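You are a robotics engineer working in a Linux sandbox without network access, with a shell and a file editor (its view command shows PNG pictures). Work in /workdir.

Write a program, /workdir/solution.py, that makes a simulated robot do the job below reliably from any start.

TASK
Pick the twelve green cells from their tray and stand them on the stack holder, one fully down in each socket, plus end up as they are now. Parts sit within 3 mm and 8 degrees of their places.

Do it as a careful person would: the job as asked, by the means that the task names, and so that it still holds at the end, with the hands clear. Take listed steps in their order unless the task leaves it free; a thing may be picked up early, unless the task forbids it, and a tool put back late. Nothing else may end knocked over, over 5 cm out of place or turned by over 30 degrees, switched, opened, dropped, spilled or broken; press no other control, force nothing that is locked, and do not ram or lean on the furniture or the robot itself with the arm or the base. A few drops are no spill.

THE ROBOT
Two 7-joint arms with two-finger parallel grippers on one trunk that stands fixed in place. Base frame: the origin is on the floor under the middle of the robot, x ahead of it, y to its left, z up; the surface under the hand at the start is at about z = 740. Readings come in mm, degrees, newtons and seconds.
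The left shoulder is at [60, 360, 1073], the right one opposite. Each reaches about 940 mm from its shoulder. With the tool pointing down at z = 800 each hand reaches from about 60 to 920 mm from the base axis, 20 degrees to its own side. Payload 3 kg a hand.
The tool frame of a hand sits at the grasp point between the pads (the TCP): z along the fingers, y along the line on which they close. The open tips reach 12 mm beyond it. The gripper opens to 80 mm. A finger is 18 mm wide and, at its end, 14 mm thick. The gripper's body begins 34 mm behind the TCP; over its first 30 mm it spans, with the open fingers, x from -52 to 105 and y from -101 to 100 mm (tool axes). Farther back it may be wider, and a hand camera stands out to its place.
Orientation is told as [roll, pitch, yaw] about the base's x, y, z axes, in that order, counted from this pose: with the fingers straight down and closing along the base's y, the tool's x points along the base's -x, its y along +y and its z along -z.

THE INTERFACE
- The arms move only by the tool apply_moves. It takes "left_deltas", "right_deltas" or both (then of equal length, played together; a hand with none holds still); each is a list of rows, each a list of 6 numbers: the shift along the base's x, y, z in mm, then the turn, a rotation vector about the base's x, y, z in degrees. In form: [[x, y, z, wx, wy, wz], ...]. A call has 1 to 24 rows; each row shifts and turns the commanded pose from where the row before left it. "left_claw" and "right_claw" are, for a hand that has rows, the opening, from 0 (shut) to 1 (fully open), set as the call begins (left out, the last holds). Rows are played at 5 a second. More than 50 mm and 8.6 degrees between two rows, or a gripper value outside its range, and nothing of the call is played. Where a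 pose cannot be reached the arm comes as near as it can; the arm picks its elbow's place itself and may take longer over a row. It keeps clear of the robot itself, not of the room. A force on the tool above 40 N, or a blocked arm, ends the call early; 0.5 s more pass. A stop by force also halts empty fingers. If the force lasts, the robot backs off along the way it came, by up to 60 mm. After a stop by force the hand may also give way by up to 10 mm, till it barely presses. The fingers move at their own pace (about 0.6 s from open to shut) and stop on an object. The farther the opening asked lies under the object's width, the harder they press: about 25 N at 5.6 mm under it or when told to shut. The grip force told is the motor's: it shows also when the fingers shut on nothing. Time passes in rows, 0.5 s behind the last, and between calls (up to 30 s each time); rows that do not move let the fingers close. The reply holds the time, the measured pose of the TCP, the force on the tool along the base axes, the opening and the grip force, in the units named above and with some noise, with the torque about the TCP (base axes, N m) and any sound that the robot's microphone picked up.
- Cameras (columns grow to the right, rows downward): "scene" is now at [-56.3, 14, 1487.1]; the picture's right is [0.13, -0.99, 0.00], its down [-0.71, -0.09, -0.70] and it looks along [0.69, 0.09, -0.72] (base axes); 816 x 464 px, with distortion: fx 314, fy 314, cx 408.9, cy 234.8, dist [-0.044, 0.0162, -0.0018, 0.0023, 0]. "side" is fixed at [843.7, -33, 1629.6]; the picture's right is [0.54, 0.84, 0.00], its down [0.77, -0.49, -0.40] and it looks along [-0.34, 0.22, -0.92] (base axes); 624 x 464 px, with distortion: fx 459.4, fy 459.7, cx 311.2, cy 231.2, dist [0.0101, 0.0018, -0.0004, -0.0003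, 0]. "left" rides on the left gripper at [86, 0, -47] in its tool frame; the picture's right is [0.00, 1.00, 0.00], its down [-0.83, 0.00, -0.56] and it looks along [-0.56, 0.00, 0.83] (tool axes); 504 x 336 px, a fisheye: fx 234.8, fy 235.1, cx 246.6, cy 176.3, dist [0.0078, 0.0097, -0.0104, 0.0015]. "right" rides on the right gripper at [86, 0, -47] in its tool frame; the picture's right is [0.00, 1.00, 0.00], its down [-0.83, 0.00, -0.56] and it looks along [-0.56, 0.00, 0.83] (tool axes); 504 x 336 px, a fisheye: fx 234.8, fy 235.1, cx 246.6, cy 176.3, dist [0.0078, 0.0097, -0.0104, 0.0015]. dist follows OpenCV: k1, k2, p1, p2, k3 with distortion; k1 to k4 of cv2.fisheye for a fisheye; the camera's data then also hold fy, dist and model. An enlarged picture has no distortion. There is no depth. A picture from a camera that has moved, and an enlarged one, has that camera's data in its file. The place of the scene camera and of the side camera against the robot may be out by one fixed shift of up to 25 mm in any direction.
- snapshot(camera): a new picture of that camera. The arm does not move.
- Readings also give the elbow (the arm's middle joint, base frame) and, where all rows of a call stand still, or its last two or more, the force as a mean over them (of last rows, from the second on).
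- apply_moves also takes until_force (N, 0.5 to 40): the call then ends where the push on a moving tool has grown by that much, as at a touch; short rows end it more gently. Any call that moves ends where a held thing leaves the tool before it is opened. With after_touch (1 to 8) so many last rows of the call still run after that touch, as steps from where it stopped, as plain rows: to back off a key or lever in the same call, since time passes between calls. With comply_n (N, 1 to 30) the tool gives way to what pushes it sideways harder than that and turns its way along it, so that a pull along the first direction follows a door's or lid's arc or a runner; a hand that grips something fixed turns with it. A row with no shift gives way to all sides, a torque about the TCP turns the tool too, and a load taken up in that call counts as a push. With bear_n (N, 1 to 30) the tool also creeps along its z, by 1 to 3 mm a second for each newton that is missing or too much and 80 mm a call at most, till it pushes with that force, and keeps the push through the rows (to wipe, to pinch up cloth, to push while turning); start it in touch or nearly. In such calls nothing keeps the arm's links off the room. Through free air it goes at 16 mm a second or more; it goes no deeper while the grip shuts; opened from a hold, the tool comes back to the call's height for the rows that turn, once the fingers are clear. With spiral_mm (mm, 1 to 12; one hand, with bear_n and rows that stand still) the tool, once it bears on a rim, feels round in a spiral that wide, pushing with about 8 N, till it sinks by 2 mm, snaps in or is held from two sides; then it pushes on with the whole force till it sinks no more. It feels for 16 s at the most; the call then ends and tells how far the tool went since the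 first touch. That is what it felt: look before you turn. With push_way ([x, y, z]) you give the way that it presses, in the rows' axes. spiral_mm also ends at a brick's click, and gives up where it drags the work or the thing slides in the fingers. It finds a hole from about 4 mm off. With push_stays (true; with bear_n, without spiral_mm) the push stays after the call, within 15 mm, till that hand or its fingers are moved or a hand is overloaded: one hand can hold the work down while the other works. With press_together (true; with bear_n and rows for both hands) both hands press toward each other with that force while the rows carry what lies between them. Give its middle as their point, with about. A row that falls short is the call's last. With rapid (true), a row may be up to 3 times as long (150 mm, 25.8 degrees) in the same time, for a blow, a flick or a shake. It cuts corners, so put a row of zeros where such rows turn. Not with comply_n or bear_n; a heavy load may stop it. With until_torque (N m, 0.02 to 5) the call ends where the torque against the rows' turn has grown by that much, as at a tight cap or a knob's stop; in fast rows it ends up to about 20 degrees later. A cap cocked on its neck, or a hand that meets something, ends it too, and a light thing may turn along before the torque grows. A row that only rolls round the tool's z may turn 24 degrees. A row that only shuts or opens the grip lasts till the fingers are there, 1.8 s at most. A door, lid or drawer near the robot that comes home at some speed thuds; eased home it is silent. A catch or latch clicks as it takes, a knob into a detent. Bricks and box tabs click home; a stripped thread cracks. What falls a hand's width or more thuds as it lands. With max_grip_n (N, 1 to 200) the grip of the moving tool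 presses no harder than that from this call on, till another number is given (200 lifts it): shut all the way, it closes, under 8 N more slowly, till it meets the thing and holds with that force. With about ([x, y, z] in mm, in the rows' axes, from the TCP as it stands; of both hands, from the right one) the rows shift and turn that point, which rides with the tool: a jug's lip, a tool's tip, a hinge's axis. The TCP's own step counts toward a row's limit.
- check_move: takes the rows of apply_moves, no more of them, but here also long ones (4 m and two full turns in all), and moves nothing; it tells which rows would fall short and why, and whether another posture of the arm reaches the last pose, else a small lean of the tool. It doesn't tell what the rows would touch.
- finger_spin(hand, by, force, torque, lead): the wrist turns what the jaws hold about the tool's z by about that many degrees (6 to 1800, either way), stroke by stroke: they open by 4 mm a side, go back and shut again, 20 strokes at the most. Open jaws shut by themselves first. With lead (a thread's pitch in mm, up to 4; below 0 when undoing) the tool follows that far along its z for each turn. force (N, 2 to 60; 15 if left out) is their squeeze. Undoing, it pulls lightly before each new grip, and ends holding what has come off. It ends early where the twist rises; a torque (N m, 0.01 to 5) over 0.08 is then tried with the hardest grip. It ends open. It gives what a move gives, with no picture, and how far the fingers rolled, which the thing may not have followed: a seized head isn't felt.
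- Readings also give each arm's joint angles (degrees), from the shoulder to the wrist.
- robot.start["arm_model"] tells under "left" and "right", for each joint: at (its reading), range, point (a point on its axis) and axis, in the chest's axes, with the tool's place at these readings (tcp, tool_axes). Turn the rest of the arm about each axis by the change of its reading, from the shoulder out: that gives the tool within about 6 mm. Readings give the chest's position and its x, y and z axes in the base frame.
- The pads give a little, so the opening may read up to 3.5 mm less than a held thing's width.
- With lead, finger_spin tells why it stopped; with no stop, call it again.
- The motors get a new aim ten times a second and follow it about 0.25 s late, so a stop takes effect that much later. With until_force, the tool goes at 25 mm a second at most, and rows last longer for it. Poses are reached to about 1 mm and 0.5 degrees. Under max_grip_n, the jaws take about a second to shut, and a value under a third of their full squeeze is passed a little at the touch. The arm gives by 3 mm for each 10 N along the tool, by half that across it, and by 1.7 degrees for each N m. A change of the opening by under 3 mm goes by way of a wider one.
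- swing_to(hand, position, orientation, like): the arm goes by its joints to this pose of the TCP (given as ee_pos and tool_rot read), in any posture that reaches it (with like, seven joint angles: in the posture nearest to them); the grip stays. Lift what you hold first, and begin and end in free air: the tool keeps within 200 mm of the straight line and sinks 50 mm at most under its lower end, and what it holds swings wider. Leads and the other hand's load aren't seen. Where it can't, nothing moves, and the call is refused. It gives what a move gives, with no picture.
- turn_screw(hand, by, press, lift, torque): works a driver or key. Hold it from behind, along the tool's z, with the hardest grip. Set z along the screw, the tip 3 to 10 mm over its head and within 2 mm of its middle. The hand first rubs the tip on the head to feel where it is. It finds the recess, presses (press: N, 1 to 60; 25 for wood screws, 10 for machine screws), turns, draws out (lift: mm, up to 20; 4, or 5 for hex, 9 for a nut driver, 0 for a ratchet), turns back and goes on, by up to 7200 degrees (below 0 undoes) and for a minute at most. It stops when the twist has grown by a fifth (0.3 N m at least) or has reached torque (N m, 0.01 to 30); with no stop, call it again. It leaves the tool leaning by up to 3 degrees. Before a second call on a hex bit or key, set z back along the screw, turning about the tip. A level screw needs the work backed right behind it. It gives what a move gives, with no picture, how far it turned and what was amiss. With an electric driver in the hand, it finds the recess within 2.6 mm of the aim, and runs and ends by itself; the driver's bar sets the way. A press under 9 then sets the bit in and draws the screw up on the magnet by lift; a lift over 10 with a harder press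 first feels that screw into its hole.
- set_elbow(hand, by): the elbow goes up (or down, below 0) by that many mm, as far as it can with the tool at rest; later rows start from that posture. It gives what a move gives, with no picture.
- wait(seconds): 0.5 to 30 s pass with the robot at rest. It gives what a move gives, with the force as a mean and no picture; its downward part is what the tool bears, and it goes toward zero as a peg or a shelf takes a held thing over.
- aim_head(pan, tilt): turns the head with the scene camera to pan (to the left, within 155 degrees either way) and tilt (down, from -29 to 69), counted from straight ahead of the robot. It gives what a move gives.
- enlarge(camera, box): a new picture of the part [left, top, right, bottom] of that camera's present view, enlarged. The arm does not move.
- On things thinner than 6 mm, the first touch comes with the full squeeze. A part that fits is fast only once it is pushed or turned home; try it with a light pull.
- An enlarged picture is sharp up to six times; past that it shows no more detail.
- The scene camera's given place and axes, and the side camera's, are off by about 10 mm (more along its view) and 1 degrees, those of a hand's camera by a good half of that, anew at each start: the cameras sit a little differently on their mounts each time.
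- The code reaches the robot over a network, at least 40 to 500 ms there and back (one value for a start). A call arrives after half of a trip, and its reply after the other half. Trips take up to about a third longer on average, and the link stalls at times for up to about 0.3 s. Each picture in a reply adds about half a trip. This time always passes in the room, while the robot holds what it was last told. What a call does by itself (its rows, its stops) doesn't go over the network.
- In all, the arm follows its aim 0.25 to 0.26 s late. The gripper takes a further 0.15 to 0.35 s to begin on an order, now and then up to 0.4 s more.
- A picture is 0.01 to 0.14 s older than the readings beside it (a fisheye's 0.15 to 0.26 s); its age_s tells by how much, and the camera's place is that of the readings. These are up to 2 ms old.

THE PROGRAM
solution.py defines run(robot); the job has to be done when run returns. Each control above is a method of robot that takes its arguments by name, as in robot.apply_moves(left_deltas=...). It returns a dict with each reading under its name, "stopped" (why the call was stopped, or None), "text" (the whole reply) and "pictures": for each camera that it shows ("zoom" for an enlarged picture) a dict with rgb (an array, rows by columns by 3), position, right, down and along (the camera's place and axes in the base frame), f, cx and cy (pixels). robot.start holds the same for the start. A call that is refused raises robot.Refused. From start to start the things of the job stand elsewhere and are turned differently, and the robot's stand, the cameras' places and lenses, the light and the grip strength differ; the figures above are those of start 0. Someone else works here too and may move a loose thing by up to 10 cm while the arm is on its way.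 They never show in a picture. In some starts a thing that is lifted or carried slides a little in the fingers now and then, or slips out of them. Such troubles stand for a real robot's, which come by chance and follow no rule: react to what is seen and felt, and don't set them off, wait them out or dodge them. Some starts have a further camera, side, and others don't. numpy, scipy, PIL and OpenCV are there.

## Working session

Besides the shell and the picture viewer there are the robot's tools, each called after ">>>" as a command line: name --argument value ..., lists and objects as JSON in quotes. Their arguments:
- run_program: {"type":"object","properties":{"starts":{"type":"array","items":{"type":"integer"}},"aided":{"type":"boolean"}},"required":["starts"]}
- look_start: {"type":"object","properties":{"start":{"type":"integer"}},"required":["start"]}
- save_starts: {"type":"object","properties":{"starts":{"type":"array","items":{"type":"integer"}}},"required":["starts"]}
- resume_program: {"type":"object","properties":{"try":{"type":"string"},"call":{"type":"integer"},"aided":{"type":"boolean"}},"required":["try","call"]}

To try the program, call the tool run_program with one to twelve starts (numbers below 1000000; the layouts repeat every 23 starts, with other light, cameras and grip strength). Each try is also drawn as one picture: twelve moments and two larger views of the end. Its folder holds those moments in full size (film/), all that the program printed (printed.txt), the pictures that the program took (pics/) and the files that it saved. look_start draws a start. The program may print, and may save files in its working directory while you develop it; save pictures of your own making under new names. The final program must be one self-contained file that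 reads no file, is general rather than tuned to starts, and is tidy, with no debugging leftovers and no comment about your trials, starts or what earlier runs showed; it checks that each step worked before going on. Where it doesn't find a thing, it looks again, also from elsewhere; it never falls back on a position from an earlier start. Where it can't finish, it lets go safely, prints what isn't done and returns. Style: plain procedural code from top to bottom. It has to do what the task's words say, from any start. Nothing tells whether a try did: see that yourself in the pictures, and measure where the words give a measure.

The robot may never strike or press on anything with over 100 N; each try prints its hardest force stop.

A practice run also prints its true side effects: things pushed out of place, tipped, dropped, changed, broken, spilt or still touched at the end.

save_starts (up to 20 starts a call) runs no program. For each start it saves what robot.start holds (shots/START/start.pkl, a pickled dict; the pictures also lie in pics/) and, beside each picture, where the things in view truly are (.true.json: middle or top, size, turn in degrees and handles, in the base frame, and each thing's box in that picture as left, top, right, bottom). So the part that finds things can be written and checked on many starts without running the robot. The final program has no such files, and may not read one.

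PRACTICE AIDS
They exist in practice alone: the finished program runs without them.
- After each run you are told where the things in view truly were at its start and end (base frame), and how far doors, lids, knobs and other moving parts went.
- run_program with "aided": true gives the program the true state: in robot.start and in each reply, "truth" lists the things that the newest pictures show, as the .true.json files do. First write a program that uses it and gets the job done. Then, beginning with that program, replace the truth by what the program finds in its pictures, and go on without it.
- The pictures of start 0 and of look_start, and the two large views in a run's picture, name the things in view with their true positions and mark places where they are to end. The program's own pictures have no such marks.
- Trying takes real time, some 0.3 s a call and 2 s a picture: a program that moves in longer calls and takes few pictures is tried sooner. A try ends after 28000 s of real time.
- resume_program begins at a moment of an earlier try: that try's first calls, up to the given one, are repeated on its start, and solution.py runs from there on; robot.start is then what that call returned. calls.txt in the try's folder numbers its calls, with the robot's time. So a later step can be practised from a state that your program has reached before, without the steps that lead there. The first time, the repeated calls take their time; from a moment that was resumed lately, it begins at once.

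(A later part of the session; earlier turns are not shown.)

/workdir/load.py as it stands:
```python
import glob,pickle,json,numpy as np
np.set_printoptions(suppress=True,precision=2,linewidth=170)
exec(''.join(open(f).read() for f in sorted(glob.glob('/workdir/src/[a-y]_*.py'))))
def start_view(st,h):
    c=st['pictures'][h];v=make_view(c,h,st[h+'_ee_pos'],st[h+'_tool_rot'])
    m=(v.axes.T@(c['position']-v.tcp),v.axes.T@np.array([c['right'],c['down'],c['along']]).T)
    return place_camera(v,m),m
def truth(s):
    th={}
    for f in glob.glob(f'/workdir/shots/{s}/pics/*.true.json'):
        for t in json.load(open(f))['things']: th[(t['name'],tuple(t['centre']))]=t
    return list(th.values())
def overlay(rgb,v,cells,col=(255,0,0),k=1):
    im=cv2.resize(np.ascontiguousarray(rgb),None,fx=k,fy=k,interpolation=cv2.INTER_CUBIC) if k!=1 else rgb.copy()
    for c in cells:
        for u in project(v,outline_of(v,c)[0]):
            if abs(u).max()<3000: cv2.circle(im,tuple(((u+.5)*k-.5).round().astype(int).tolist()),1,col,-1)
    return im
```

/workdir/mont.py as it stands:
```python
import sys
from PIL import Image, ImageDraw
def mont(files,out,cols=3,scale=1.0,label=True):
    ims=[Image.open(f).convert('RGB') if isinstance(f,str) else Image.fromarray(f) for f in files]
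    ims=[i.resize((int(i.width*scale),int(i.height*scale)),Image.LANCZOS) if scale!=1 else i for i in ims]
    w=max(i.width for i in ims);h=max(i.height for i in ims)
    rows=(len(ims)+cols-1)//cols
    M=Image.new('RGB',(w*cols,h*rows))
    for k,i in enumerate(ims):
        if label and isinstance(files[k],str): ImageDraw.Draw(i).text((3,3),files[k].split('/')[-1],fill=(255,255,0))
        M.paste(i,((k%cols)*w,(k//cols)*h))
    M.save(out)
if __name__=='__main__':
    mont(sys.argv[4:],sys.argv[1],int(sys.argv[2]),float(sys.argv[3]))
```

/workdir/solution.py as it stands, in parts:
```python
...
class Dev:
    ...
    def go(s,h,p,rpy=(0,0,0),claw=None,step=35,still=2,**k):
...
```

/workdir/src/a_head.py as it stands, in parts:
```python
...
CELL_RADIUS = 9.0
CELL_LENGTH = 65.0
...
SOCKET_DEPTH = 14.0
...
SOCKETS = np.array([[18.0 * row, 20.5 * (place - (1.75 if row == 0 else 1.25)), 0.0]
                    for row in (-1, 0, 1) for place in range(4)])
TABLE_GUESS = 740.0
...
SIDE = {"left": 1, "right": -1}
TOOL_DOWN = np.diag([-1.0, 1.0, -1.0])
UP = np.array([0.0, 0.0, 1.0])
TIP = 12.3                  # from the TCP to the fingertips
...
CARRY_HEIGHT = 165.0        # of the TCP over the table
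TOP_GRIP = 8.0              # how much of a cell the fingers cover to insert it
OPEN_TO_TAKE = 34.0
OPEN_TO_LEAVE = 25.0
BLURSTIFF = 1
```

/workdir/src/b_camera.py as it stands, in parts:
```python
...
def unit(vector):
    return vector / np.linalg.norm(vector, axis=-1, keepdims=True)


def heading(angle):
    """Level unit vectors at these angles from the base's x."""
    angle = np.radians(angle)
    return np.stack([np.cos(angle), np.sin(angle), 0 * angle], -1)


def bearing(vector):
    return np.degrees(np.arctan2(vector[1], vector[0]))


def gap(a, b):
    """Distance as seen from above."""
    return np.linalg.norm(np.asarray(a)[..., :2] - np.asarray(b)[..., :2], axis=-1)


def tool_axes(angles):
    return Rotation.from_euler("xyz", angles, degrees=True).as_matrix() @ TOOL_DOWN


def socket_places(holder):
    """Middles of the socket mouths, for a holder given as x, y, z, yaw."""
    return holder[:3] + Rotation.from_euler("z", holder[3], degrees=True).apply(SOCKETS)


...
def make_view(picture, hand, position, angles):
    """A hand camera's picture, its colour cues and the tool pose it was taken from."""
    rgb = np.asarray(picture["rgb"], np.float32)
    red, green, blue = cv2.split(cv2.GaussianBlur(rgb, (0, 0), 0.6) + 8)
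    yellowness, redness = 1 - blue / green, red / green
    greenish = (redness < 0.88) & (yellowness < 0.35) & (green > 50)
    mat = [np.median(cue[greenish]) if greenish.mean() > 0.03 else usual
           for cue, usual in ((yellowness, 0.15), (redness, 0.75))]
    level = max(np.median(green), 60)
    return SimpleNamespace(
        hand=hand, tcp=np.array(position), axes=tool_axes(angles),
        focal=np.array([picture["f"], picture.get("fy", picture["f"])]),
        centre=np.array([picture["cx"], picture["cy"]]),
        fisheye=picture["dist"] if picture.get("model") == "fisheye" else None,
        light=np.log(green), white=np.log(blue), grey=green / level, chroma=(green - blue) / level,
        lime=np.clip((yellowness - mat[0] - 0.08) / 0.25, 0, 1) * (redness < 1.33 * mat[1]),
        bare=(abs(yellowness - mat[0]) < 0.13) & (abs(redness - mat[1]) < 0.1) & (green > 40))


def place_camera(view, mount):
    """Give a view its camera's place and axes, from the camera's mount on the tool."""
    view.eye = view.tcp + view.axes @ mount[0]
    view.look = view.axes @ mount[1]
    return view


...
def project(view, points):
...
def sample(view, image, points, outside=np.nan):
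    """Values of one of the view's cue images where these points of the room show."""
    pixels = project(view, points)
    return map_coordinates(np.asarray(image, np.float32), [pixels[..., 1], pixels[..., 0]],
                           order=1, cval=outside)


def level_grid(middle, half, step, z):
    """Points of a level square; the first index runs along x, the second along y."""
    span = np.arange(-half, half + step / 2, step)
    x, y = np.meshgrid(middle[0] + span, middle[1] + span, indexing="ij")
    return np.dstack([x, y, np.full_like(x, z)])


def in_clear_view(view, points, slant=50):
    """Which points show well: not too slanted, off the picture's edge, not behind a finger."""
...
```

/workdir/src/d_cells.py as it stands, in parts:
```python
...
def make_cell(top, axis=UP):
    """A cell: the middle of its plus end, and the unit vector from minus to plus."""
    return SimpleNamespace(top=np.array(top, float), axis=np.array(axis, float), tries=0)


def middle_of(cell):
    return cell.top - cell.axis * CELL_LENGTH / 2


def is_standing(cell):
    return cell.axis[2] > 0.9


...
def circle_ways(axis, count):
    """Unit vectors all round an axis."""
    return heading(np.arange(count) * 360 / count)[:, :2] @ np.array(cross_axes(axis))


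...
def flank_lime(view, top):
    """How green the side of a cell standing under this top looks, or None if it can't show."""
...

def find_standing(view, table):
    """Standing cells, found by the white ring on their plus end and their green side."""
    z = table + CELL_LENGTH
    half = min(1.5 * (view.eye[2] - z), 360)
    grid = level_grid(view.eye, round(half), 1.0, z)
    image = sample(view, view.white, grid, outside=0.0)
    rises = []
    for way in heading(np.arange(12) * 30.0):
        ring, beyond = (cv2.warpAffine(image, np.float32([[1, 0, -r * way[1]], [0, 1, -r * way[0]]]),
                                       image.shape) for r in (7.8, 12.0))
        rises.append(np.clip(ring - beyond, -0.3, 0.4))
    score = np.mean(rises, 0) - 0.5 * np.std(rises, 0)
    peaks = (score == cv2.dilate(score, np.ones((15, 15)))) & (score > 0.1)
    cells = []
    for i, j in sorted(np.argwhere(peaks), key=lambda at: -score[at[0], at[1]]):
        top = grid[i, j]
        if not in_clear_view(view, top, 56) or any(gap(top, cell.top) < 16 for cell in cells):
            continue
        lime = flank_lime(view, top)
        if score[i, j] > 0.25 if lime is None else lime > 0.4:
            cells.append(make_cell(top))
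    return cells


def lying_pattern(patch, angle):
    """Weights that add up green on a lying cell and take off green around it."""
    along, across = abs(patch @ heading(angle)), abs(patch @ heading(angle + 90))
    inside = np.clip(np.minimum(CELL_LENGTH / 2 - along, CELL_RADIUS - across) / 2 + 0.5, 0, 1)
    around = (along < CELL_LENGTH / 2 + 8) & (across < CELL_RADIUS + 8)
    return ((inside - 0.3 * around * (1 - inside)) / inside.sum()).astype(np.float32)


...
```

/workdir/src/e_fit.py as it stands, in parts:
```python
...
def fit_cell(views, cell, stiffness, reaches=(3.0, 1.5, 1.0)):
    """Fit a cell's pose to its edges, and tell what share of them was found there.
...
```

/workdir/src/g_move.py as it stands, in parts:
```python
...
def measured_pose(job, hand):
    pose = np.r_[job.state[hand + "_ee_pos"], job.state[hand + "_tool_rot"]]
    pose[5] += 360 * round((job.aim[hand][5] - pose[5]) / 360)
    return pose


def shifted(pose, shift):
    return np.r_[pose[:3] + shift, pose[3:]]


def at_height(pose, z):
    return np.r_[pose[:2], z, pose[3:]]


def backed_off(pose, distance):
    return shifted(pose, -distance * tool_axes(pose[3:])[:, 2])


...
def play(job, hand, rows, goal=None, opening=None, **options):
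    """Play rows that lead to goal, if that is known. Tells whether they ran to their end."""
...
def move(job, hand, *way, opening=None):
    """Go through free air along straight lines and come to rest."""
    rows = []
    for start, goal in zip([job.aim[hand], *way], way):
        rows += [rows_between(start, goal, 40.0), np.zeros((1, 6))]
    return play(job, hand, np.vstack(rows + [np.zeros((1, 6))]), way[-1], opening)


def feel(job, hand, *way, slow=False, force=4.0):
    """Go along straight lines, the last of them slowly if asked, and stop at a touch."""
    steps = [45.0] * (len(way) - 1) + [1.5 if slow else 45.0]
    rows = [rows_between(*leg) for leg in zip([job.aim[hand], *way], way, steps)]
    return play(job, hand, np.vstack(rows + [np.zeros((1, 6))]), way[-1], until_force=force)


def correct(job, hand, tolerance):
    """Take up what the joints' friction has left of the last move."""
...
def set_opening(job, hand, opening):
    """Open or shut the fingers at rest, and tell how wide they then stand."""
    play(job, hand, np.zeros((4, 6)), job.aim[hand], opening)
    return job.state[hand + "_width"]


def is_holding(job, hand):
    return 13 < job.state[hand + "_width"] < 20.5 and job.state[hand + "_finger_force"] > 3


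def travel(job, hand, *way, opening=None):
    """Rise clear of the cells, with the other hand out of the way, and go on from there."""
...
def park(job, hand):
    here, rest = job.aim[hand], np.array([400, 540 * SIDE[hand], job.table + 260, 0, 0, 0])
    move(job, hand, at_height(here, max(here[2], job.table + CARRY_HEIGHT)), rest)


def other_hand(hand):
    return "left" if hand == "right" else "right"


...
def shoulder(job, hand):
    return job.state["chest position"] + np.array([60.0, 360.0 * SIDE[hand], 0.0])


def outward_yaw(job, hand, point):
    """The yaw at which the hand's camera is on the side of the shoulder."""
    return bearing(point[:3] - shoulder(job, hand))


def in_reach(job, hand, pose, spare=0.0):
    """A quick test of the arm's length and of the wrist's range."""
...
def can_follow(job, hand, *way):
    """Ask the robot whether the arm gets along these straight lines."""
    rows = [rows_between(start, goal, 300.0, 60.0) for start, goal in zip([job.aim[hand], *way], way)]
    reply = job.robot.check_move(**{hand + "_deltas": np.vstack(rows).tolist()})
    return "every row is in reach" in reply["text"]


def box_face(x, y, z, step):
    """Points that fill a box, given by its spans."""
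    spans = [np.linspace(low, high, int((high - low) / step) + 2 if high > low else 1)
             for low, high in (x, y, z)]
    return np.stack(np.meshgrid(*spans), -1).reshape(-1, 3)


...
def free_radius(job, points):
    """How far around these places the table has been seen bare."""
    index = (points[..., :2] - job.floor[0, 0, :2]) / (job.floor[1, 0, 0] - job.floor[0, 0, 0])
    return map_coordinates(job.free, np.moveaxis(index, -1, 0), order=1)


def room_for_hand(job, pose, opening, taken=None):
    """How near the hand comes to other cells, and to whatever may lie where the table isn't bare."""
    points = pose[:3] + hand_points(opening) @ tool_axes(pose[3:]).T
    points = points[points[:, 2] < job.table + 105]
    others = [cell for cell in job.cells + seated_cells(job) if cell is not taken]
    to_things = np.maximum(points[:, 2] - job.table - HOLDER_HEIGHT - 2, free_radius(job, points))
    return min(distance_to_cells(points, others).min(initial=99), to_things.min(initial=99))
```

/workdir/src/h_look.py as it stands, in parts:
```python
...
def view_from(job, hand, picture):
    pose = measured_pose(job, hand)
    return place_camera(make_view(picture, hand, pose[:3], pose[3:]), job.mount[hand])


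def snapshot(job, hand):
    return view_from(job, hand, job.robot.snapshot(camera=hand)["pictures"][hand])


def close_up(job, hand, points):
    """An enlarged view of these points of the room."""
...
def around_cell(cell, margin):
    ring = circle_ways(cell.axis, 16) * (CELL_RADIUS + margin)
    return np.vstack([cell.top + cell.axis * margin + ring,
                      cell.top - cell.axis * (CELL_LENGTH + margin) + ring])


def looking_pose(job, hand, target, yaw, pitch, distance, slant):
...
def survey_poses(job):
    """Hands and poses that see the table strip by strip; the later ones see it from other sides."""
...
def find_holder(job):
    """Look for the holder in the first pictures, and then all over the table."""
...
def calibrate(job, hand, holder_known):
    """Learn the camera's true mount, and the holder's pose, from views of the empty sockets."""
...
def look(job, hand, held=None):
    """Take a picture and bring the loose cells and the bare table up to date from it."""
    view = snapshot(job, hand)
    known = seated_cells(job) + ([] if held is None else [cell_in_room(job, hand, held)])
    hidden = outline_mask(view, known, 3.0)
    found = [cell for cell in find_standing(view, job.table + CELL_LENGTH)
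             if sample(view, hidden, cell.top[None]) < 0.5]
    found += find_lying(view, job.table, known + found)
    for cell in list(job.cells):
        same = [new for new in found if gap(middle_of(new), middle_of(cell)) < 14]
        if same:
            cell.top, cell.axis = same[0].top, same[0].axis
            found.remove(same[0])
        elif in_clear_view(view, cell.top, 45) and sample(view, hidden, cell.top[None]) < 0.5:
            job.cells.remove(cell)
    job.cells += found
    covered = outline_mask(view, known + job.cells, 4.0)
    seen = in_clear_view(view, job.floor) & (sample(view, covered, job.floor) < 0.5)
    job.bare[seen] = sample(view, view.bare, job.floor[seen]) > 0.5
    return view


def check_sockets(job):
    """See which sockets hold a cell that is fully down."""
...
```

```bash
cd /workdir; python3 - <<'E'
s=open('src/d_cells.py').read()
a=s.index('def find_standing');b=s.index('def lying_pattern')
s=s[:a]+'''def find_rings(view, middle, half, step):
    """Middles of the white rings that show at one height around a place, the clearest first."""
    grid = level_grid(middle, half, step, middle[2])
    image = sample(view, view.white, grid, outside=0.0)
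    rises = []
    for way in heading(np.arange(12) * 30.0) / step:
        ring, beyond = (cv2.warpAffine(image, np.float32([[1, 0, -r * way[1]], [0, 1, -r * way[0]]]),
                                       image.shape) for r in (8.0, 10.8))
        rises.append(np.clip(ring - beyond, -0.3, 0.4))
    score = np.mean(rises, 0) - 0.5 * np.std(rises, 0)
    peaks = (score == cv2.dilate(score, np.ones((int(15 / step) | 1,) * 2))) & (score > 0.08)
    return grid[peaks][np.argsort(-score[peaks])]


def find_standing(view, z):
    """Standing cells with their tops at z, found by the white ring and the green side."""
    cells = []
    for top in find_rings(view, np.r_[view.eye[:2], z], round(min(1.5 * (view.eye[2] - z), 360)), 1.0):
        if not in_clear_view(view, top, 56) or any(gap(top, cell.top) < 16 for cell in cells):
            continue
        lime = flank_lime(view, top)
        if lime is None or lime > 0.4:
            cells.append(make_cell(top))
    return cells


'''+s[b:]
s=s.replace('''        ring = circle_ways(cell.axis, 16) * (CELL_RADIUS + margin)
        ends = [cell.top + cell.axis * margin + ring,
                cell.top - cell.axis * (CELL_LENGTH + margin) + ring]
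        pixels = project(view, np.vstack(ends)).clip(-2000, 2000).round().astype(np.int32)
''','''        pixels = project(view, around_cell(cell, margin)).clip(-2000, 2000).round().astype(np.int32)
''')
s=s.replace("return SimpleNamespace(top=np.array(top, float), axis=np.array(axis, float), tries=0)","return Cell(top=np.array(top, float), axis=np.array(axis, float), tries=0)")
open('src/d_cells.py','w').write(s)
s=open('src/b_camera.py').read()
s=s.replace("white=np.log(blue),","white=np.log(red + blue),")
open('src/b_camera.py','w').write(s)
s=open('src/h_look.py').read()
s=s.replace('''    for cell in list(job.cells):
        same = [new for new in found if gap(middle_of(new), middle_of(cell)) < 14]
        if same:
            cell.top, cell.axis = same[0].top, same[0].axis
            found.remove(same[0])
        elif in_clear_view(view, cell.top, 45) and sample(view, hidden, cell.top[None]) < 0.5:
            job.cells.remove(cell)
    job.cells += found
''','''    kept = []
    for cell in job.cells:
        same = [new for new in found if gap(middle_of(new), middle_of(cell)) < 16]
        if same:
            same[0].tries = cell.tries
        elif not in_clear_view(view, cell.top, 45) or sample(view, hidden, cell.top[None]) > 0.5:
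            kept.append(cell)
    job.cells = kept + found
''')
s=s.replace('''    job.bare[seen] = sample(view, view.bare, job.floor[seen]) > 0.5
''','''    job.bare[seen] = sample(view, view.bare, job.floor[seen]) > 0.5
    job.free = distance_transform_edt(cv2.medianBlur(job.bare, 3)) * FLOOR_STEP
''').replace("    covered = outline_mask","    job.floor[..., 2] = job.table\n    covered = outline_mask")
open('src/h_look.py','w').write(s)
s=open('src/g_move.py').read()
s=s.replace("(job.floor[1, 0, 0] - job.floor[0, 0, 0])","FLOOR_STEP")
open('src/g_move.py','w').write(s)
s=open('src/d_cells.py').read()
s=s.replace("return Cell(","return SimpleNamespace(")
open('src/d_cells.py','w').write(s)
E
sed -i 's/^BLURSTIFF = 1/FLOOR_STEP = 5.0            # of the map of the bare table\nBLURSTIFF = 1/' src/a_head.py
cat > src/j_take.py <<'E'


# ---------------------------------------------------------------- taking a cell

def cell_in_room(job, hand, held):
    """Where a cell is that is given in the tool's axes."""
    pose = measured_pose(job, hand)
    axes = tool_axes(pose[3:])
    return make_cell(pose[:3] + axes @ held.top, axes @ held.axis)


def cell_in_hand(job, hand, cell):
    pose = measured_pose(job, hand)
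    axes = tool_axes(pose[3:])
    return make_cell((cell.top - pose[:3]) @ axes, cell.axis @ axes)


def filling_yaw(job):
    """The yaw that puts the camera over the rows that are filled first."""
    return (job.holder[3] + 180) % 360 - 180


def grip_pose(cell, yaw, pitch, depth, beyond):
    """The pose that has the cell's axis, depth below its top, so far beyond the TCP."""
    place = cell.top - depth * cell.axis - beyond * tool_axes([0, pitch, yaw])[:, 2]
    return np.r_[place, 0, pitch, yaw]


def is_direct(job, cell):
    """Whether the inserting hand can take this cell from straight above."""
    pose = grip_pose(cell, outward_yaw(job, job.inserter, cell.top), 0, TOP_GRIP, TIP)
    return is_standing(cell) and in_reach(job, job.inserter, pose, 12)


def hand_for(job, cell):
    if is_direct(job, cell):
        return job.inserter
    return min(SIDE, key=lambda hand: gap(cell.top, shoulder(job, hand)))


def grip_options(job, hand, cell):
    """Ways to take a cell, as cost, pose and what can be done with that grip."""
    outward, own = outward_yaw(job, hand, cell.top), -SIDE[hand]
    yaws = outward + own * np.arange(-100, 190, 10.0)
    if is_direct(job, cell):
        for yaw in yaws:
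            yield abs(yaw - filling_yaw(job)) / 30, grip_pose(cell, yaw, 0, TOP_GRIP, TIP), "insert"
    elif is_standing(cell):
        for yaw in yaws:
            yield abs(yaw - outward) / 30, grip_pose(cell, yaw, 0, 17, TIP), "stand"
        for turn in range(140, 200, 10):
            for lean, beyond in ((10, 3), (20, 3), (28, 3), (35, 3), (35, 7), (42, 3), (42, 7)):
                yield (4 + lean / 4 + beyond + abs(turn - 180) / 20,
                       grip_pose(cell, outward + own * turn, lean, 10, beyond), "stand")
    else:
        for half_turns in range(-3, 4):
            yaw = bearing(cell.axis) + 180 * half_turns
            if half_turns % 2:
                yield 0, grip_pose(cell, yaw, -17, 13, 7.4), "stand"
            for pitch, beyond in ((0, 5), (15, 7), (30, 8.5)):
                for depth in (32, 16, 48):
                    yield 20 + pitch / 5 + abs(depth - 32) / 8, grip_pose(cell, yaw, pitch, depth, beyond), "lay"


def choose_grip(job, hand, cell):
    """The best grip that the arm reaches and that has room, as pose and use; or None."""
    ranked = []
    for cost, pose, use in grip_options(job, hand, cell):
        if in_reach(job, hand, pose):
            room = room_for_hand(job, pose, OPEN_TO_TAKE, cell)
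            if room > 2.5:
                ranked.append((cost - min(room, 15) + 10 * (not in_reach(job, hand, pose, 8)), pose, use))
    ranked.sort(key=lambda option: option[0])
    for _, pose, use in ranked[:8]:
        if can_follow(job, hand, hover_pose(job, pose), backed_off(pose, 25), pose):
            return pose, use
    return None


def hover_pose(job, pose):
    drop = -tool_axes(pose[3:])[2, 2]
    return backed_off(pose, (job.table + CARRY_HEIGHT - 15 - pose[2]) / drop)


def nearest_cell(job, point, within):
    near = [cell for cell in job.cells if gap(middle_of(cell), point) < within]
    return min(near, key=lambda cell: gap(middle_of(cell), point), default=None)


def forget(job, cell):
    job.cells = [other for other in job.cells if other is not cell]


def take(job, hand, cell):
    """Look again, grip and lift a cell. Gives it in the tool's axes and the grip's use, or None."""
    grip = choose_grip(job, hand, cell)
    if grip is None:
        return None
    travel(job, hand, hover_pose(job, grip[0]), opening=OPEN_TO_TAKE)
    overview = look(job, hand)
    cell = nearest_cell(job, middle_of(cell), 40)
    if cell is None or hand_for(job, cell) != hand:
        return None
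    grip = choose_grip(job, hand, cell)
    if grip is None:
        return None
    pose, use = grip
    move(job, hand, hover_pose(job, pose), backed_off(pose, 25))
    view = close_up(job, hand, around_cell(cell, 8))
    seen, share = fit_cell([overview, view], cell, np.diag([0.05] * 3 + [50] * 3), (4, 2, 1))
    print("take", hand, use, cell.top.round(1), "fit", seen.top.round(1), round(share, 2), pose[3:].round())  # DEV
    if share < 0.45:
        return None
    pose = shifted(pose, seen.top - cell.top)
    if not feel(job, hand, backed_off(pose, 18), pose):
        feel(job, hand, backed_off(job.aim[hand], 30))
        return None
    correct(job, hand, 1.3)
    set_opening(job, hand, 0)
    if not is_holding(job, hand):
        set_opening(job, hand, OPEN_TO_TAKE)
        return None
    held = cell_in_hand(job, hand, seen)
    held.top[1] = 0
    forget(job, cell)
    return held, use


def measure_held(job, hand, held):
    """See how the cell sits in the fingers now; None if it is gone."""
    if not is_holding(job, hand):
        return None
    guess = cell_in_room(job, hand, held)
    view = close_up(job, hand, around_cell(guess, 10))
    seen, share = fit_cell([view], guess, np.diag([0.05] * 6), (4, 2, 1))
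    new = cell_in_hand(job, hand, seen)
    print("held", held.top.round(1), "->", new.top.round(1), np.degrees(new.axis[:2]).round(1), round(share, 2))  # DEV
    return new if share > 0.5 else held
E
cat > src/k_put.py <<'E'


# ---------------------------------------------------------------- putting a cell down

def pose_for(held, middle, axis, angles):
    """The pose, turned about as angles, that brings the held cell's middle and axis there."""
    axes = tool_axes(angles)
    hinge = np.cross(axes @ held.axis, axis)
    turn = hinge * np.arccos(np.clip(axes @ held.axis @ axis, -1, 1)) / (np.linalg.norm(hinge) + 1e-9)
    axes = Rotation.from_rotvec(turn).as_matrix() @ axes
    new = Rotation.from_matrix(axes @ TOOL_DOWN).as_euler("xyz", degrees=True)
    new[2] += 360 * round((angles[2] - new[2]) / 360)
    return np.r_[middle - axes @ middle_of(held), new]


def tips_height(pose):
    """Height of the lowest corner of the fingertips round a cell."""
    return (pose[:3] + box_face((-9, 9), (-23, 23), (TIP, TIP), 50) @ tool_axes(pose[3:]).T)[:, 2].min()


def spot_options(job, hand, held, use):
    """Ways to stand or lay the held cell on bare table, as cost, pose and the cell's axis."""
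    here = job.aim[hand]
    spots = job.floor[::4, ::4].reshape(-1, 3)
    room = free_radius(job, spots)
    for cell in job.cells:
        room = np.minimum(room, gap(spots, middle_of(cell)) - (9 if is_standing(cell) else 33))
    distance = gap(spots, shoulder(job, job.inserter if use == "stand" else hand))
    good = (room > 30) & (distance > 350) & (distance < 750)
    costs = gap(spots, here) / 25 + gap(spots, job.holder) / 50 - np.minimum(room, 50 if use == "stand" else 120)
    for index in [k for k in np.argsort(costs) if good[k]]:
        spot, outward = spots[index], outward_yaw(job, hand, spots[index])
        twist = here[5] - outward_yaw(job, hand, here)
        if use == "lay":
            angles = np.array([0, here[4], outward + twist])
            axis = tool_axes(angles) @ held.axis
            axis = unit(axis * [1, 1, 0])
            yield costs[index], pose_for(held, spot + CELL_RADIUS * UP, axis, angles), axis
        else:
            lean = np.degrees(np.arctan2(held.axis[0], -held.axis[2]))
            for yaw in outward + (np.array([0, -15, 15]) if lean > 50 else np.array([twist])):
                yield costs[index], pose_for(held, spot + CELL_LENGTH / 2 * UP, UP, [0, lean, yaw]), UP


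def choose_spot(job, hand, held, use):
    asked = 0
    for _, pose, axis in spot_options(job, hand, held, use):
        if in_reach(job, hand, pose, 25) and room_for_hand(job, pose, OPEN_TO_TAKE) > 12:
            above = at_height(pose, job.table + CARRY_HEIGHT)
            if can_follow(job, hand, np.r_[above[:3], job.aim[hand][3:5], above[5]], above, pose):
                return pose, axis
            asked += 1
            if asked > 25:
                break
    return None


def put_on_table(job, hand, held, use):
    """Stand or lay the held cell on a free spot. Tells whether that worked."""
    travel(job, hand, at_height(job.aim[hand], job.table + CARRY_HEIGHT))
    for _ in range(4):
        spot = choose_spot(job, hand, held, use)
        if spot is None or not is_holding(job, hand):
            return False
        pose, axis = spot
        above = at_height(pose, job.table + CARRY_HEIGHT)
        middle = pose[:3] + tool_axes(pose[3:]) @ middle_of(held)
        move(job, hand, np.r_[above[:3], job.aim[hand][3:5], above[5]])
        if not is_holding(job, hand):
            return False
        look(job, hand, held)
        if room_for_hand(job, pose, OPEN_TO_TAKE) > 8 and nearest_cell(job, middle, 34) is None:
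            break
    else:
        return False
    if abs(above - job.aim[hand]).max() > 1:
        move(job, hand, above)
    held = measure_held(job, hand, held)
    if held is None:
        return False
    pose = pose_for(held, middle, axis, pose[3:])
    move(job, hand, at_height(pose, above[2]), shifted(pose, 22 * UP))
    feel(job, hand, shifted(pose, 5 * UP), shifted(pose, -5 * UP), slow=True, force=3.0)
    print("put", use, middle.round(1), "off by", (measured_pose(job, hand) - pose).round(1))  # DEV
    if not is_holding(job, hand) or measured_pose(job, hand)[2] > pose[2] + 6:
        return False
    job.cells.append(cell_in_room(job, hand, held))
    set_opening(job, hand, OPEN_TO_TAKE)
    away = backed_off(job.aim[hand], 22)
    move(job, hand, away, at_height(away, job.table + CARRY_HEIGHT))
    return True


def circling(radius):
    """Rows that swing out to a small circle, go round it and come back."""
    count = int(6 * radius) + 2
    way = np.vstack([np.zeros(3), radius * heading(np.linspace(0, 360, count)), np.zeros(3)])
    return np.c_[np.diff(way, axis=0), np.zeros((count + 1, 3))]


def feel_into_socket(job, hand, held, pose, deepest):
    """From just over the rim, work the cell down to the deepest pose. Tells whether it is in."""
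    def is_in():
        return measured_pose(job, hand)[2] < (pose[2] + deepest[2]) / 2

    feel(job, hand, deepest, slow=True, force=3.0)
    tried = "straight"  # DEV
    for radius in (1.5, 2.5):
        if is_holding(job, hand) and not is_in():
            play(job, hand, circling(radius), bear_n=2)
            tried = radius  # DEV
    if is_holding(job, hand) and not is_in():
        play(job, hand, np.zeros((3, 6)), bear_n=3, spiral_mm=4)
        tried = "spiral"  # DEV
    print("  socket", tried, (measured_pose(job, hand) - pose).round(1), "deepest", round(deepest[2] - pose[2], 1), is_in())  # DEV
    return is_holding(job, hand) and is_in()


def insert(job, hand, held):
    """Put the held cell into the next free socket and let it go. Tells whether that worked."""
    mouths = socket_places(job.holder)
    mouth = mouths[np.flatnonzero(~job.seated)[0]]
    away = sum((unit(mouth - other) for other in mouths[job.seated] if gap(mouth, other) < 24), np.zeros(3))
    away = 3.5 * away / max(np.linalg.norm(away), 0.9)
    middle, angles = mouth + CELL_LENGTH / 2 * UP, np.array([0, 0, filling_yaw(job)])
    sticking_out = CELL_LENGTH - SOCKET_DEPTH
    for _ in range(3):
        pose = pose_for(held, middle, UP, angles)
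        travel(job, hand, at_height(shifted(pose, away), job.table + CARRY_HEIGHT))
        held = measure_held(job, hand, held)
        if held is None:
            return False
        pose = pose_for(held, middle, UP, angles)
        depth = min(tips_height(pose) - mouth[2] - sticking_out - 1.0, SOCKET_DEPTH - 2)
        if depth < 2.5:
            break
        if not feel(job, hand, shifted(pose, away + (sticking_out + 8) * UP),
                    shifted(pose, away + 25 * UP), shifted(pose, 3 * UP)):
            continue
        correct(job, hand, 0.6)
        if feel_into_socket(job, hand, held, pose, shifted(pose, -depth * UP)):
            if measured_pose(job, hand)[2] < pose[2] - depth - 0.5:
                move(job, hand, at_height(job.aim[hand], pose[2] - depth))
            set_opening(job, hand, OPEN_TO_LEAVE)
            return True
        if not is_holding(job, hand):
            return False
    put_on_table(job, hand, held, "stand")
    return False
E
cat > src/m_run.py <<'E'


# ---------------------------------------------------------------- the job

def new_job(robot):
    start = robot.start
    floor = level_grid((600, 0), 700, FLOOR_STEP, TABLE_GUESS)[60:220]
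    job = SimpleNamespace(
        robot=robot, state=start, aim={}, lens={}, mount={}, active=None, inserter=None,
        table=TABLE_GUESS, holder=None, seated=np.zeros(len(SOCKETS), bool), cells=[],
        floor=floor, bare=np.zeros(floor.shape[:2], np.uint8), free=np.zeros(floor.shape[:2]))
    for hand in SIDE:
        picture = start["pictures"][hand]
        job.aim[hand] = np.r_[start[hand + "_ee_pos"], start[hand + "_tool_rot"]]
        to_tool = tool_axes(job.aim[hand][3:]).T
        job.mount[hand] = (to_tool @ (picture["position"] - job.aim[hand][:3]),
                           to_tool @ np.transpose([picture[way] for way in ("right", "down", "along")]))
        job.lens[hand] = view_from(job, hand, picture)
    return job


def next_cell(job):
    cells = [cell for cell in job.cells if cell.tries < 4]
    return min(cells, default=None, key=lambda cell: (
        cell.tries, is_standing(cell), hand_for(job, cell) != job.active, not is_direct(job, cell),
        gap(cell.top, job.holder)))


def survey(job, thorough):
    for count, (hand, pose) in enumerate(survey_poses(job)):
        if (count >= 6 or not thorough) and next_cell(job) is not None:
            return
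        travel(job, hand, pose, opening=OPEN_TO_TAKE)
        look(job, hand)


def handle(job, cell):
    cell.tries += 1
    hand = hand_for(job, cell)
    taken = take(job, hand, cell)
    if taken is None:
        return
    held, use = taken
    done = insert(job, hand, held) if use == "insert" else put_on_table(job, hand, held, use)
    if not done:
        print("  not done", job.state["stopped"], job.state[hand + "_width"])  # DEV
        if is_holding(job, hand):
            raise RuntimeError("found no place to put a cell down")
        look(job, hand)
    if use == "insert":
        check_sockets(job)
        print("seated", job.seated.astype(int), "t", job.state["time_s"])  # DEV


def run(robot):
    job = new_job(robot)
    if not find_holder(job):
        print("Not done: the stack holder was not found.")
        return
    calibrate(job, other_hand(job.inserter), True)
    survey(job, True)
    print("cells", len(job.cells), [(c.top.round().tolist(), is_standing(c)) for c in job.cells], "t", job.state["time_s"])  # DEV
    for _ in range(60):
        if job.seated.all():
            break
        if next_cell(job) is None:
            survey(job, False)
        if next_cell(job) is None:
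            break
        handle(job, next_cell(job))
    park(job, job.active)
    print("Done." if job.seated.all() else f"Not done: {np.sum(~job.seated)} sockets are empty.")
E
cat > devwrap.py <<'E'


# ===== development only =====
import pickle, traceback, time as _time
np.set_printoptions(suppress=True, linewidth=200)
class _Log:
    def __init__(s, robot):
        s._r = robot; s.start = robot.start; s.Refused = robot.Refused; s.log = [("start", {}, s._strip(robot.start))]
    def _strip(s, o):
        o = dict(o)
        if o.get("pictures"):
            o["pictures"] = {k: {**p, "rgb": cv2.imencode(".png", np.asarray(p["rgb"]), [cv2.IMWRITE_PNG_COMPRESSION, 1])[1]} for k, p in o["pictures"].items()}
        return o
    def __getattr__(s, name):
        f = getattr(s._r, name)
        def call(**kw):
            o = f(**kw); s.log.append((name, kw, s._strip(o)))
            if o.get("stopped") and "as much as was asked" not in o["stopped"]: print("   [call %d %s stopped: %s]" % (len(s.log) - 1, name, o["stopped"][:150]))
            if "sound" in o.get("text", "") or "microphone" in o.get("text", ""): print("   [call %d %s]" % (len(s.log) - 1, [l for l in o["text"].split("\n") if "sound" in l or "microphone" in l]))
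            return o
        return call
_run = run
def run(robot):
    import builtins, io
    r = _Log(robot); out = open("dev.txt", "w"); t0 = _time.time()
    global print
    print = lambda *a: (builtins.print("#%d" % (len(r.log) - 1), *a, file=out), out.flush())
    try:
        (globals().get("experiment") or _run)(r)
    except Exception:
        print(traceback.format_exc()); builtins.print(traceback.format_exc())
    finally:
        pickle.dump(r.log, open("log.pkl", "wb"))
        builtins.print("calls", len(r.log), "real s", round(_time.time() - t0), "cpu", round(_time.process_time()))
E
cat > build.sh <<'E'
#!/bin/bash
# build.sh [experiment file]
cd /workdir; cat src/[a-y]_*.py $1 devwrap.py > solution.py; python3 -m pyflakes solution.py 2>/dev/null | head; python3 -c "import ast;ast.parse(open('solution.py').read())"; wc -l solution.py
E
chmod +x build.sh; cat > e5.py <<'E'

def experiment(robot):
    job = new_job(robot)
    if not find_holder(job):
        print("no holder"); return
    calibrate(job, other_hand(job.inserter), True)
    survey(job, True)
    print("cells", len(job.cells), [(c.top.round().tolist(), is_standing(c)) for c in job.cells], "t", job.state["time_s"])
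    pickle.dump((job.mount,job.holder,job.bare),open("job.pkl","wb"))
E
./build.sh e5.py
```

```text
1096 solution.py
```

>>> run_program --starts '[0,1,16]' --aided true

```text
start 0: the program ran to its end; ended at 79 s after 33 calls; force stops 0; side effects: none; picture: runs/010_start0/film.png
truly, at the start (base frame, mm): battery cell middle [514.0, 320.0, 772.0], turned -100.0 degrees; battery cell middle [863.0, 185.0, 772.0], turned -160.0 degrees; battery cell middle [719.0, 307.0, 772.0], turned -44.0 degrees; battery cell middle [722.0, 342.0, 772.0], turned 77.0 degrees; battery cell middle [536.0, 129.0, 772.0], turned 111.0 degrees; battery cell middle [449.0, 160.0, 772.0], turned -19.0 degrees; battery cell middle [789.0, 40.0, 772.0], turned -140.0 degrees; battery cell middle [431.0, 105.0, 772.0], turned -47.0 degrees; battery cell middle [550.0, -13.0, 772.0], turned 119.0 degrees; battery cell middle [919.0, 150.0, 772.0], turned 111.0 degrees; battery cell middle [498.0, 209.0, 772.0], turned -67.0 degrees; battery cell middle [597.0, 38.0, 772.0], turned -97.0 degrees; cell tray middle [688.0, 191.0, 752.0], turned -90.0 degrees
truly, at the end (base frame, mm): battery cell middle [514.0, 320.0, 772.0], turned -100.0 degrees; battery cell middle [863.0, 185.0, 772.0], turned -160.0 degrees; battery cell middle [719.0, 307.0, 772.0], turned -44.0 degrees; battery cell middle [722.0, 342.0, 772.0], turned 77.0 degrees; battery cell middle [536.0, 129.0, 772.0], turned 111.0 degrees; battery cell middle [449.0, 160.0, 772.0], turned -19.0 degrees; battery cell middle [789.0, 40.0, 772.0], turned -140.0 degrees; battery cell middle [431.0, 105.0, 772.0], turned -47.0 degrees; battery cell middle [550.0, -13.0, 772.0], turned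 119.0 degrees; battery cell middle [919.0, 150.0, 772.0], turned 111.0 degrees; battery cell middle [498.0, 209.0, 772.0], turned -67.0 degrees; battery cell middle [597.0, 38.0, 772.0], turned -97.0 degrees; cell tray middle [688.0, 191.0, 752.0], turned -90.0 degrees; suction cup middle [718.0, -437.0, 830.0], turned -90.0 degrees; torn suction cup middle [718.0, -417.0, 830.0], turned -90.0 degrees; retaining plate middle [718.0, -379.0, 838.0], turned -90.0 degrees
calls 34 real s 72 cpu 12

start 1: the program ran to its end; ended at 78 s after 33 calls; force stops 0; side effects: none; picture: runs/010_start1/film.png
truly, at the start (base frame, mm): battery cell middle [734.0, 125.0, 772.0], turned 92.0 degrees; battery cell middle [517.0, -113.0, 772.0], turned 67.0 degrees; battery cell middle [725.0, -173.0, 772.0], turned -58.0 degrees; battery cell middle [855.0, -238.0, 772.0], turned -65.0 degrees; battery cell middle [684.0, 89.0, 772.0], turned 66.0 degrees; battery cell middle [581.0, -321.0, 772.0], turned 50.0 degrees; battery cell middle [592.0, -221.0, 772.0], turned 90.0 degrees; battery cell middle [500.0, -157.0, 772.0], turned -6.0 degrees; battery cell middle [880.0, -70.0, 772.0], turned 78.0 degrees; battery cell middle [536.0, -172.0, 772.0], turned -173.0 degrees; battery cell middle [633.0, -13.0, 772.0], turned -167.0 degrees; battery cell middle [839.0, -99.0, 772.0], turned 27.0 degrees; cell tray middle [738.0, -59.0, 752.0], turned -90.0 degrees; suction cup middle [768.0, -469.0, 770.0], turned -90.0 degrees; suction cup middle [768.0, -570.0, 830.0], turned -90.0 degrees; suction cup middle [768.0, -591.0, 830.0], turned -90.0 degrees
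truly, at the end (base frame, mm): battery cell middle [734.0, 125.0, 772.0], turned 92.0 degrees; battery cell middle [517.0, -113.0, 772.0], turned 67.0 degrees; battery cell middle [725.0, -173.0, 772.0], turned -58.0 degrees; battery cell middle [855.0, -238.0, 772.0], turned -65.0 degrees; battery cell middle [684.0, 89.0, 772.0], turned 66.0 degrees; battery cell middle [581.0, -321.0, 772.0], turned 50.0 degrees; battery cell middle [592.0, -221.0, 772.0], turned 90.0 degrees; battery cell middle [500.0, -157.0, 772.0], turned -6.0 degrees; battery cell middle [880.0, -70.0, 772.0], turned 78.0 degrees; battery cell middle [536.0, -172.0, 772.0], turned -173.0 degrees; battery cell middle [633.0, -13.0, 772.0], turned -167.0 degrees; battery cell middle [839.0, -99.0, 772.0], turned 27.0 degrees; cell tray middle [738.0, -59.0, 752.0], turned -90.0 degrees; suction cup middle [768.0, -570.0, 830.0], turned -90.0 degrees; suction cup middle [768.0, -591.0, 830.0], turned -90.0 degrees; retaining plate middle [768.0, -629.0, 838.0], turned -90.0 degrees
calls 34 real s 72 cpu 14

start 16: the program ran to its end; ended at 86 s after 35 calls; force stops 0; side effects: none; picture: runs/010_start16/film.png
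truly, at the start (base frame, mm): battery cell middle [827.0, -133.0, 772.0], turned 22.0 degrees; battery cell middle [847.0, -23.0, 772.0], turned -38.0 degrees; battery cell middle [496.0, -148.0, 772.0], turned 52.0 degrees; battery cell middle [555.0, 124.0, 772.0], turned -102.0 degrees; battery cell middle [593.0, -152.0, 749.0], turned 151.0 degrees; battery cell middle [788.0, 141.0, 772.0], turned 126.0 degrees; battery cell middle [738.0, 177.0, 772.0], turned 18.0 degrees; battery cell middle [649.0, 129.0, 772.0], turned 154.0 degrees; battery cell middle [578.0, 4.0, 772.0], turned -124.0 degrees; battery cell middle [604.0, 156.0, 772.0], turned -63.0 degrees; battery cell middle [556.0, -113.0, 772.0], turned -32.0 degrees; battery cell middle [571.0, 64.0, 772.0], turned 150.0 degrees; suction cup middle [718.0, -419.0, 770.0], turned -90.0 degrees; suction cup middle [718.0, -520.0, 830.0], turned -90.0 degrees; cell tray middle [688.0, -9.0, 752.0], turned -90.0 degrees; suction cup middle [718.0, -541.0, 830.0], turned -90.0 degrees
truly, at the end (base frame, mm): battery cell middle [827.0, -133.0, 772.0], turned 22.0 degrees; battery cell middle [847.0, -23.0, 772.0], turned -38.0 degrees; battery cell middle [496.0, -148.0, 772.0], turned 52.0 degrees; battery cell middle [555.0, 124.0, 772.0], turned -102.0 degrees; battery cell middle [593.0, -152.0, 749.0], turned 151.0 degrees; battery cell middle [788.0, 141.0, 772.0], turned 126.0 degrees; battery cell middle [738.0, 177.0, 772.0], turned 18.0 degrees; battery cell middle [649.0, 129.0, 772.0], turned 154.0 degrees; battery cell middle [578.0, 4.0, 772.0], turned -124.0 degrees; battery cell middle [604.0, 156.0, 772.0], turned -63.0 degrees; battery cell middle [556.0, -113.0, 772.0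], turned -32.0 degrees; battery cell middle [571.0, 64.0, 772.0], turned 150.0 degrees; cell tray middle [688.0, -9.0, 752.0], turned -90.0 degrees; retaining plate middle [718.0, -579.0, 838.0], turned -90.0 degrees; suction cup middle [718.0, -541.0, 830.0], turned -90.0 degrees; suction cup middle [718.0, -520.0, 830.0], turned -90.0 degrees
calls 36 real s 82 cpu 17
```

```bash
cd /workdir; for d in $(ls -d runs/* | tail -3); do echo $d; cat $d/dev.txt | cut -c1-700; done
```

```text
runs/010_start0
#12 calibrated right 5 [ 92.43   0.01 -41.56] [688.06 -18.88 769.37   0.09] 0.99
#19 calibrated left 3 [ 82.69  -2.7  -44.78] [688.06 -18.88 769.37   0.09] 1.0
#33 cells 15 [([430.0, 104.0, 804.0], np.True_), ([497.0, 208.0, 804.0], np.True_), ([536.0, 128.0, 804.0], np.True_), ([449.0, 160.0, 804.0], np.True_), ([513.0, 320.0, 804.0], np.True_), ([596.0, 37.0, 804.0], np.True_), ([549.0, -14.0, 804.0], np.True_), ([718.0, 307.0, 804.0], np.True_), ([696.0, 297.0, 804.0], np.True_), ([863.0, 184.0, 804.0], np.True_), ([721.0, 341.0, 804.0], np.True_), ([789.0, 38.0, 804.0], np.True_), ([920.0, 149.0, 804.0], np.True_), ([746.0, 161.0, 804.0], np.True_), ([746.0, 187.0, 804.0], np.True_)] t 78.7
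runs/010_start1
#12 calibrated right 5 [ 90.12   1.12 -54.27] [ 738.07 -268.83  769.91   -0.01] 0.99
#19 calibrated left 3 [ 86.28   0.83 -32.19] [ 738.56 -268.54  769.91   -0.01] 1.0
#33 cells 14 [([499.0, -158.0, 805.0], np.True_), ([536.0, -173.0, 805.0], np.True_), ([517.0, -114.0, 805.0], np.True_), ([592.0, -222.0, 805.0], np.True_), ([724.0, -175.0, 805.0], np.True_), ([581.0, -322.0, 805.0], np.True_), ([702.0, -175.0, 805.0], np.True_), ([855.0, -238.0, 805.0], np.True_), ([744.0, -201.0, 805.0], np.True_), ([683.0, 90.0, 805.0], np.True_), ([631.0, -12.0, 805.0], np.True_), ([734.0, 125.0, 805.0], np.True_), ([838.0, -98.0, 805.0], np.True_), ([879.0, -70.0, 805.0], np.True_)] t 77.7
runs/010_start16
#11 calibrated right 5 [ 84.13   0.88 -44.23] [ 688.15 -218.83  769.87   -0.  ] 0.97
#21 calibrated left 3 [ 79.09   2.79 -43.72] [ 688.15 -218.83  769.87   -0.  ] 0.96
#35 cells 13 [([496.0, -149.0, 805.0], np.True_), ([556.0, -114.0, 805.0], np.True_), ([611.0, -123.0, 749.0], np.False_), ([826.0, -134.0, 805.0], np.True_), ([735.0, -194.0, 805.0], np.True_), ([555.0, 124.0, 805.0], np.True_), ([649.0, 129.0, 805.0], np.True_), ([571.0, 65.0, 805.0], np.True_), ([604.0, 156.0, 805.0], np.True_), ([577.0, 4.0, 805.0], np.True_), ([737.0, 177.0, 805.0], np.True_), ([787.0, 141.0, 805.0], np.True_), ([847.0, -24.0, 805.0], np.True_)] t 85.6
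```

```bash
cd /workdir; cat >> load.py <<'E'
import re,os
def load_log(d):
    log=pickle.load(open(d+'/log.pkl','rb'))
    for n,k,o in log:
        for p in (o.get('pictures') or {}).values(): p['png']=p.pop('rgb')
    return log
def pic(p):
    return {**p,'rgb':cv2.imdecode(p['png'],cv2.IMREAD_COLOR)}
class Replay:
    "feeds the logged replies to the program"
    class Refused(Exception):pass
    def __init__(s,log): s.log=log;s.i=0;s.start=s.dec(log[0][2])
    def dec(s,o):
        o=dict(o)
        if o.get('pictures'):o['pictures']={k:pic(p) for k,p in o['pictures'].items()}
        return o
    def __getattr__(s,name):
        def f(**kw):
            s.i+=1
            if s.i>=len(s.log) or s.log[s.i][0]!=name: raise StopIteration((s.i,name))
            return s.dec(s.log[s.i][2])
        return f
def run_setup(d):
    "mounts and holder of a run"
    f=d+'/job.pkl'
    if os.path.exists(f): return pickle.load(open(f,'rb'))[:2]
def views_of(d,kinds=('snapshot',),log=None):
    log=log or load_log(d);mount,H=run_setup(d);st=log[0][2]
    for i,(n,k,o) in enumerate(log):
        if 'left_ee_pos' in o: st=o
        if n in kinds:
            h=k['camera'];p=pic(list(o['pictures'].values())[0])
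            v=place_camera(make_view(p,h,st[h+'_ee_pos'],st[h+'_tool_rot']),mount[h]);v.rgb=p['rgb'];v.i=i;v.truth=o.get('truth');v.width=st[h+'_width'];v.H=H
            yield v
def crop(v,P,r=30,k=3,img=None):
    u=project(v,np.asarray(P,float)).round().astype(int);img=v.rgb if img is None else img
    im=np.pad(img,((r,r),(r,r),(0,0)))[max(u[1],0):max(u[1],0)+2*r,max(u[0],0):max(u[0],0)+2*r]
    im=cv2.resize(im,None,fx=k,fy=k,interpolation=cv2.INTER_CUBIC);cv2.circle(im,(r*k+1,r*k+1),2,(255,0,0),-1);return im
E
cat > t8.py <<'E'
exec(open('load.py').read())
from mont import mont
import sys
ims=[];tot=0;nm=nf=0
for d in sys.argv[1:]:
    s=int(d.split('start')[1])%23
    C=np.array([t['centre'] for t in truth(s) if t['name']=='battery cell' and t['centre'][2]>760])
    for v in views_of(d):
        if v.i>36: break
        S=find_standing(v,805)
        for c in C:
            if in_clear_view(v,c+[0,0,33],45):
                tot+=1
                if not any(gap(c,k.top)<8 for k in S): print(d,v.i,'miss',c);ims.append(crop(v,c+[0,0,33]));nm+=1
        for k in S:
            if gap(C,k.top).min()>8: print(d,v.i,'fp',k.top,flank_lime(v,k.top));ims.append(crop(v,k.top));nf+=1
print(tot,nm,nf)
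if ims:mont(ims[:40],'pics/m.png',8)
E
python3 t8.py runs/010*
```

```text
runs/010_start0 22 fp [574.82  21.   805.  ] 0.56217194
runs/010_start0 31 fp [696.38 296.74 805.  ] 0.42373604
runs/010_start0 33 miss [719. 307. 772.]
runs/010_start0 33 fp [745.88 161.44 805.  ] None
runs/010_start0 33 fp [745.88 187.44 805.  ] None
runs/010_start1 24 fp [ 702.09 -174.81  805.  ] 0.42028725
runs/010_start1 26 fp [ 743.69 -201.46  805.  ] None
runs/010_start1 26 fp [693.69  88.54 805.  ] 0.42910716
runs/010_start16 24 fp [ 573.35 -100.82  805.  ] 0.587366
runs/010_start16 24 fp [ 586.35 -170.82  805.  ] 0.40453625
runs/010_start16 24 fp [560.35 -11.82 805.  ] 0.806576
runs/010_start16 28 fp [ 735.15 -193.52  805.  ] None
runs/010_start16 35 miss [738. 177. 772.]
42 2 11
```

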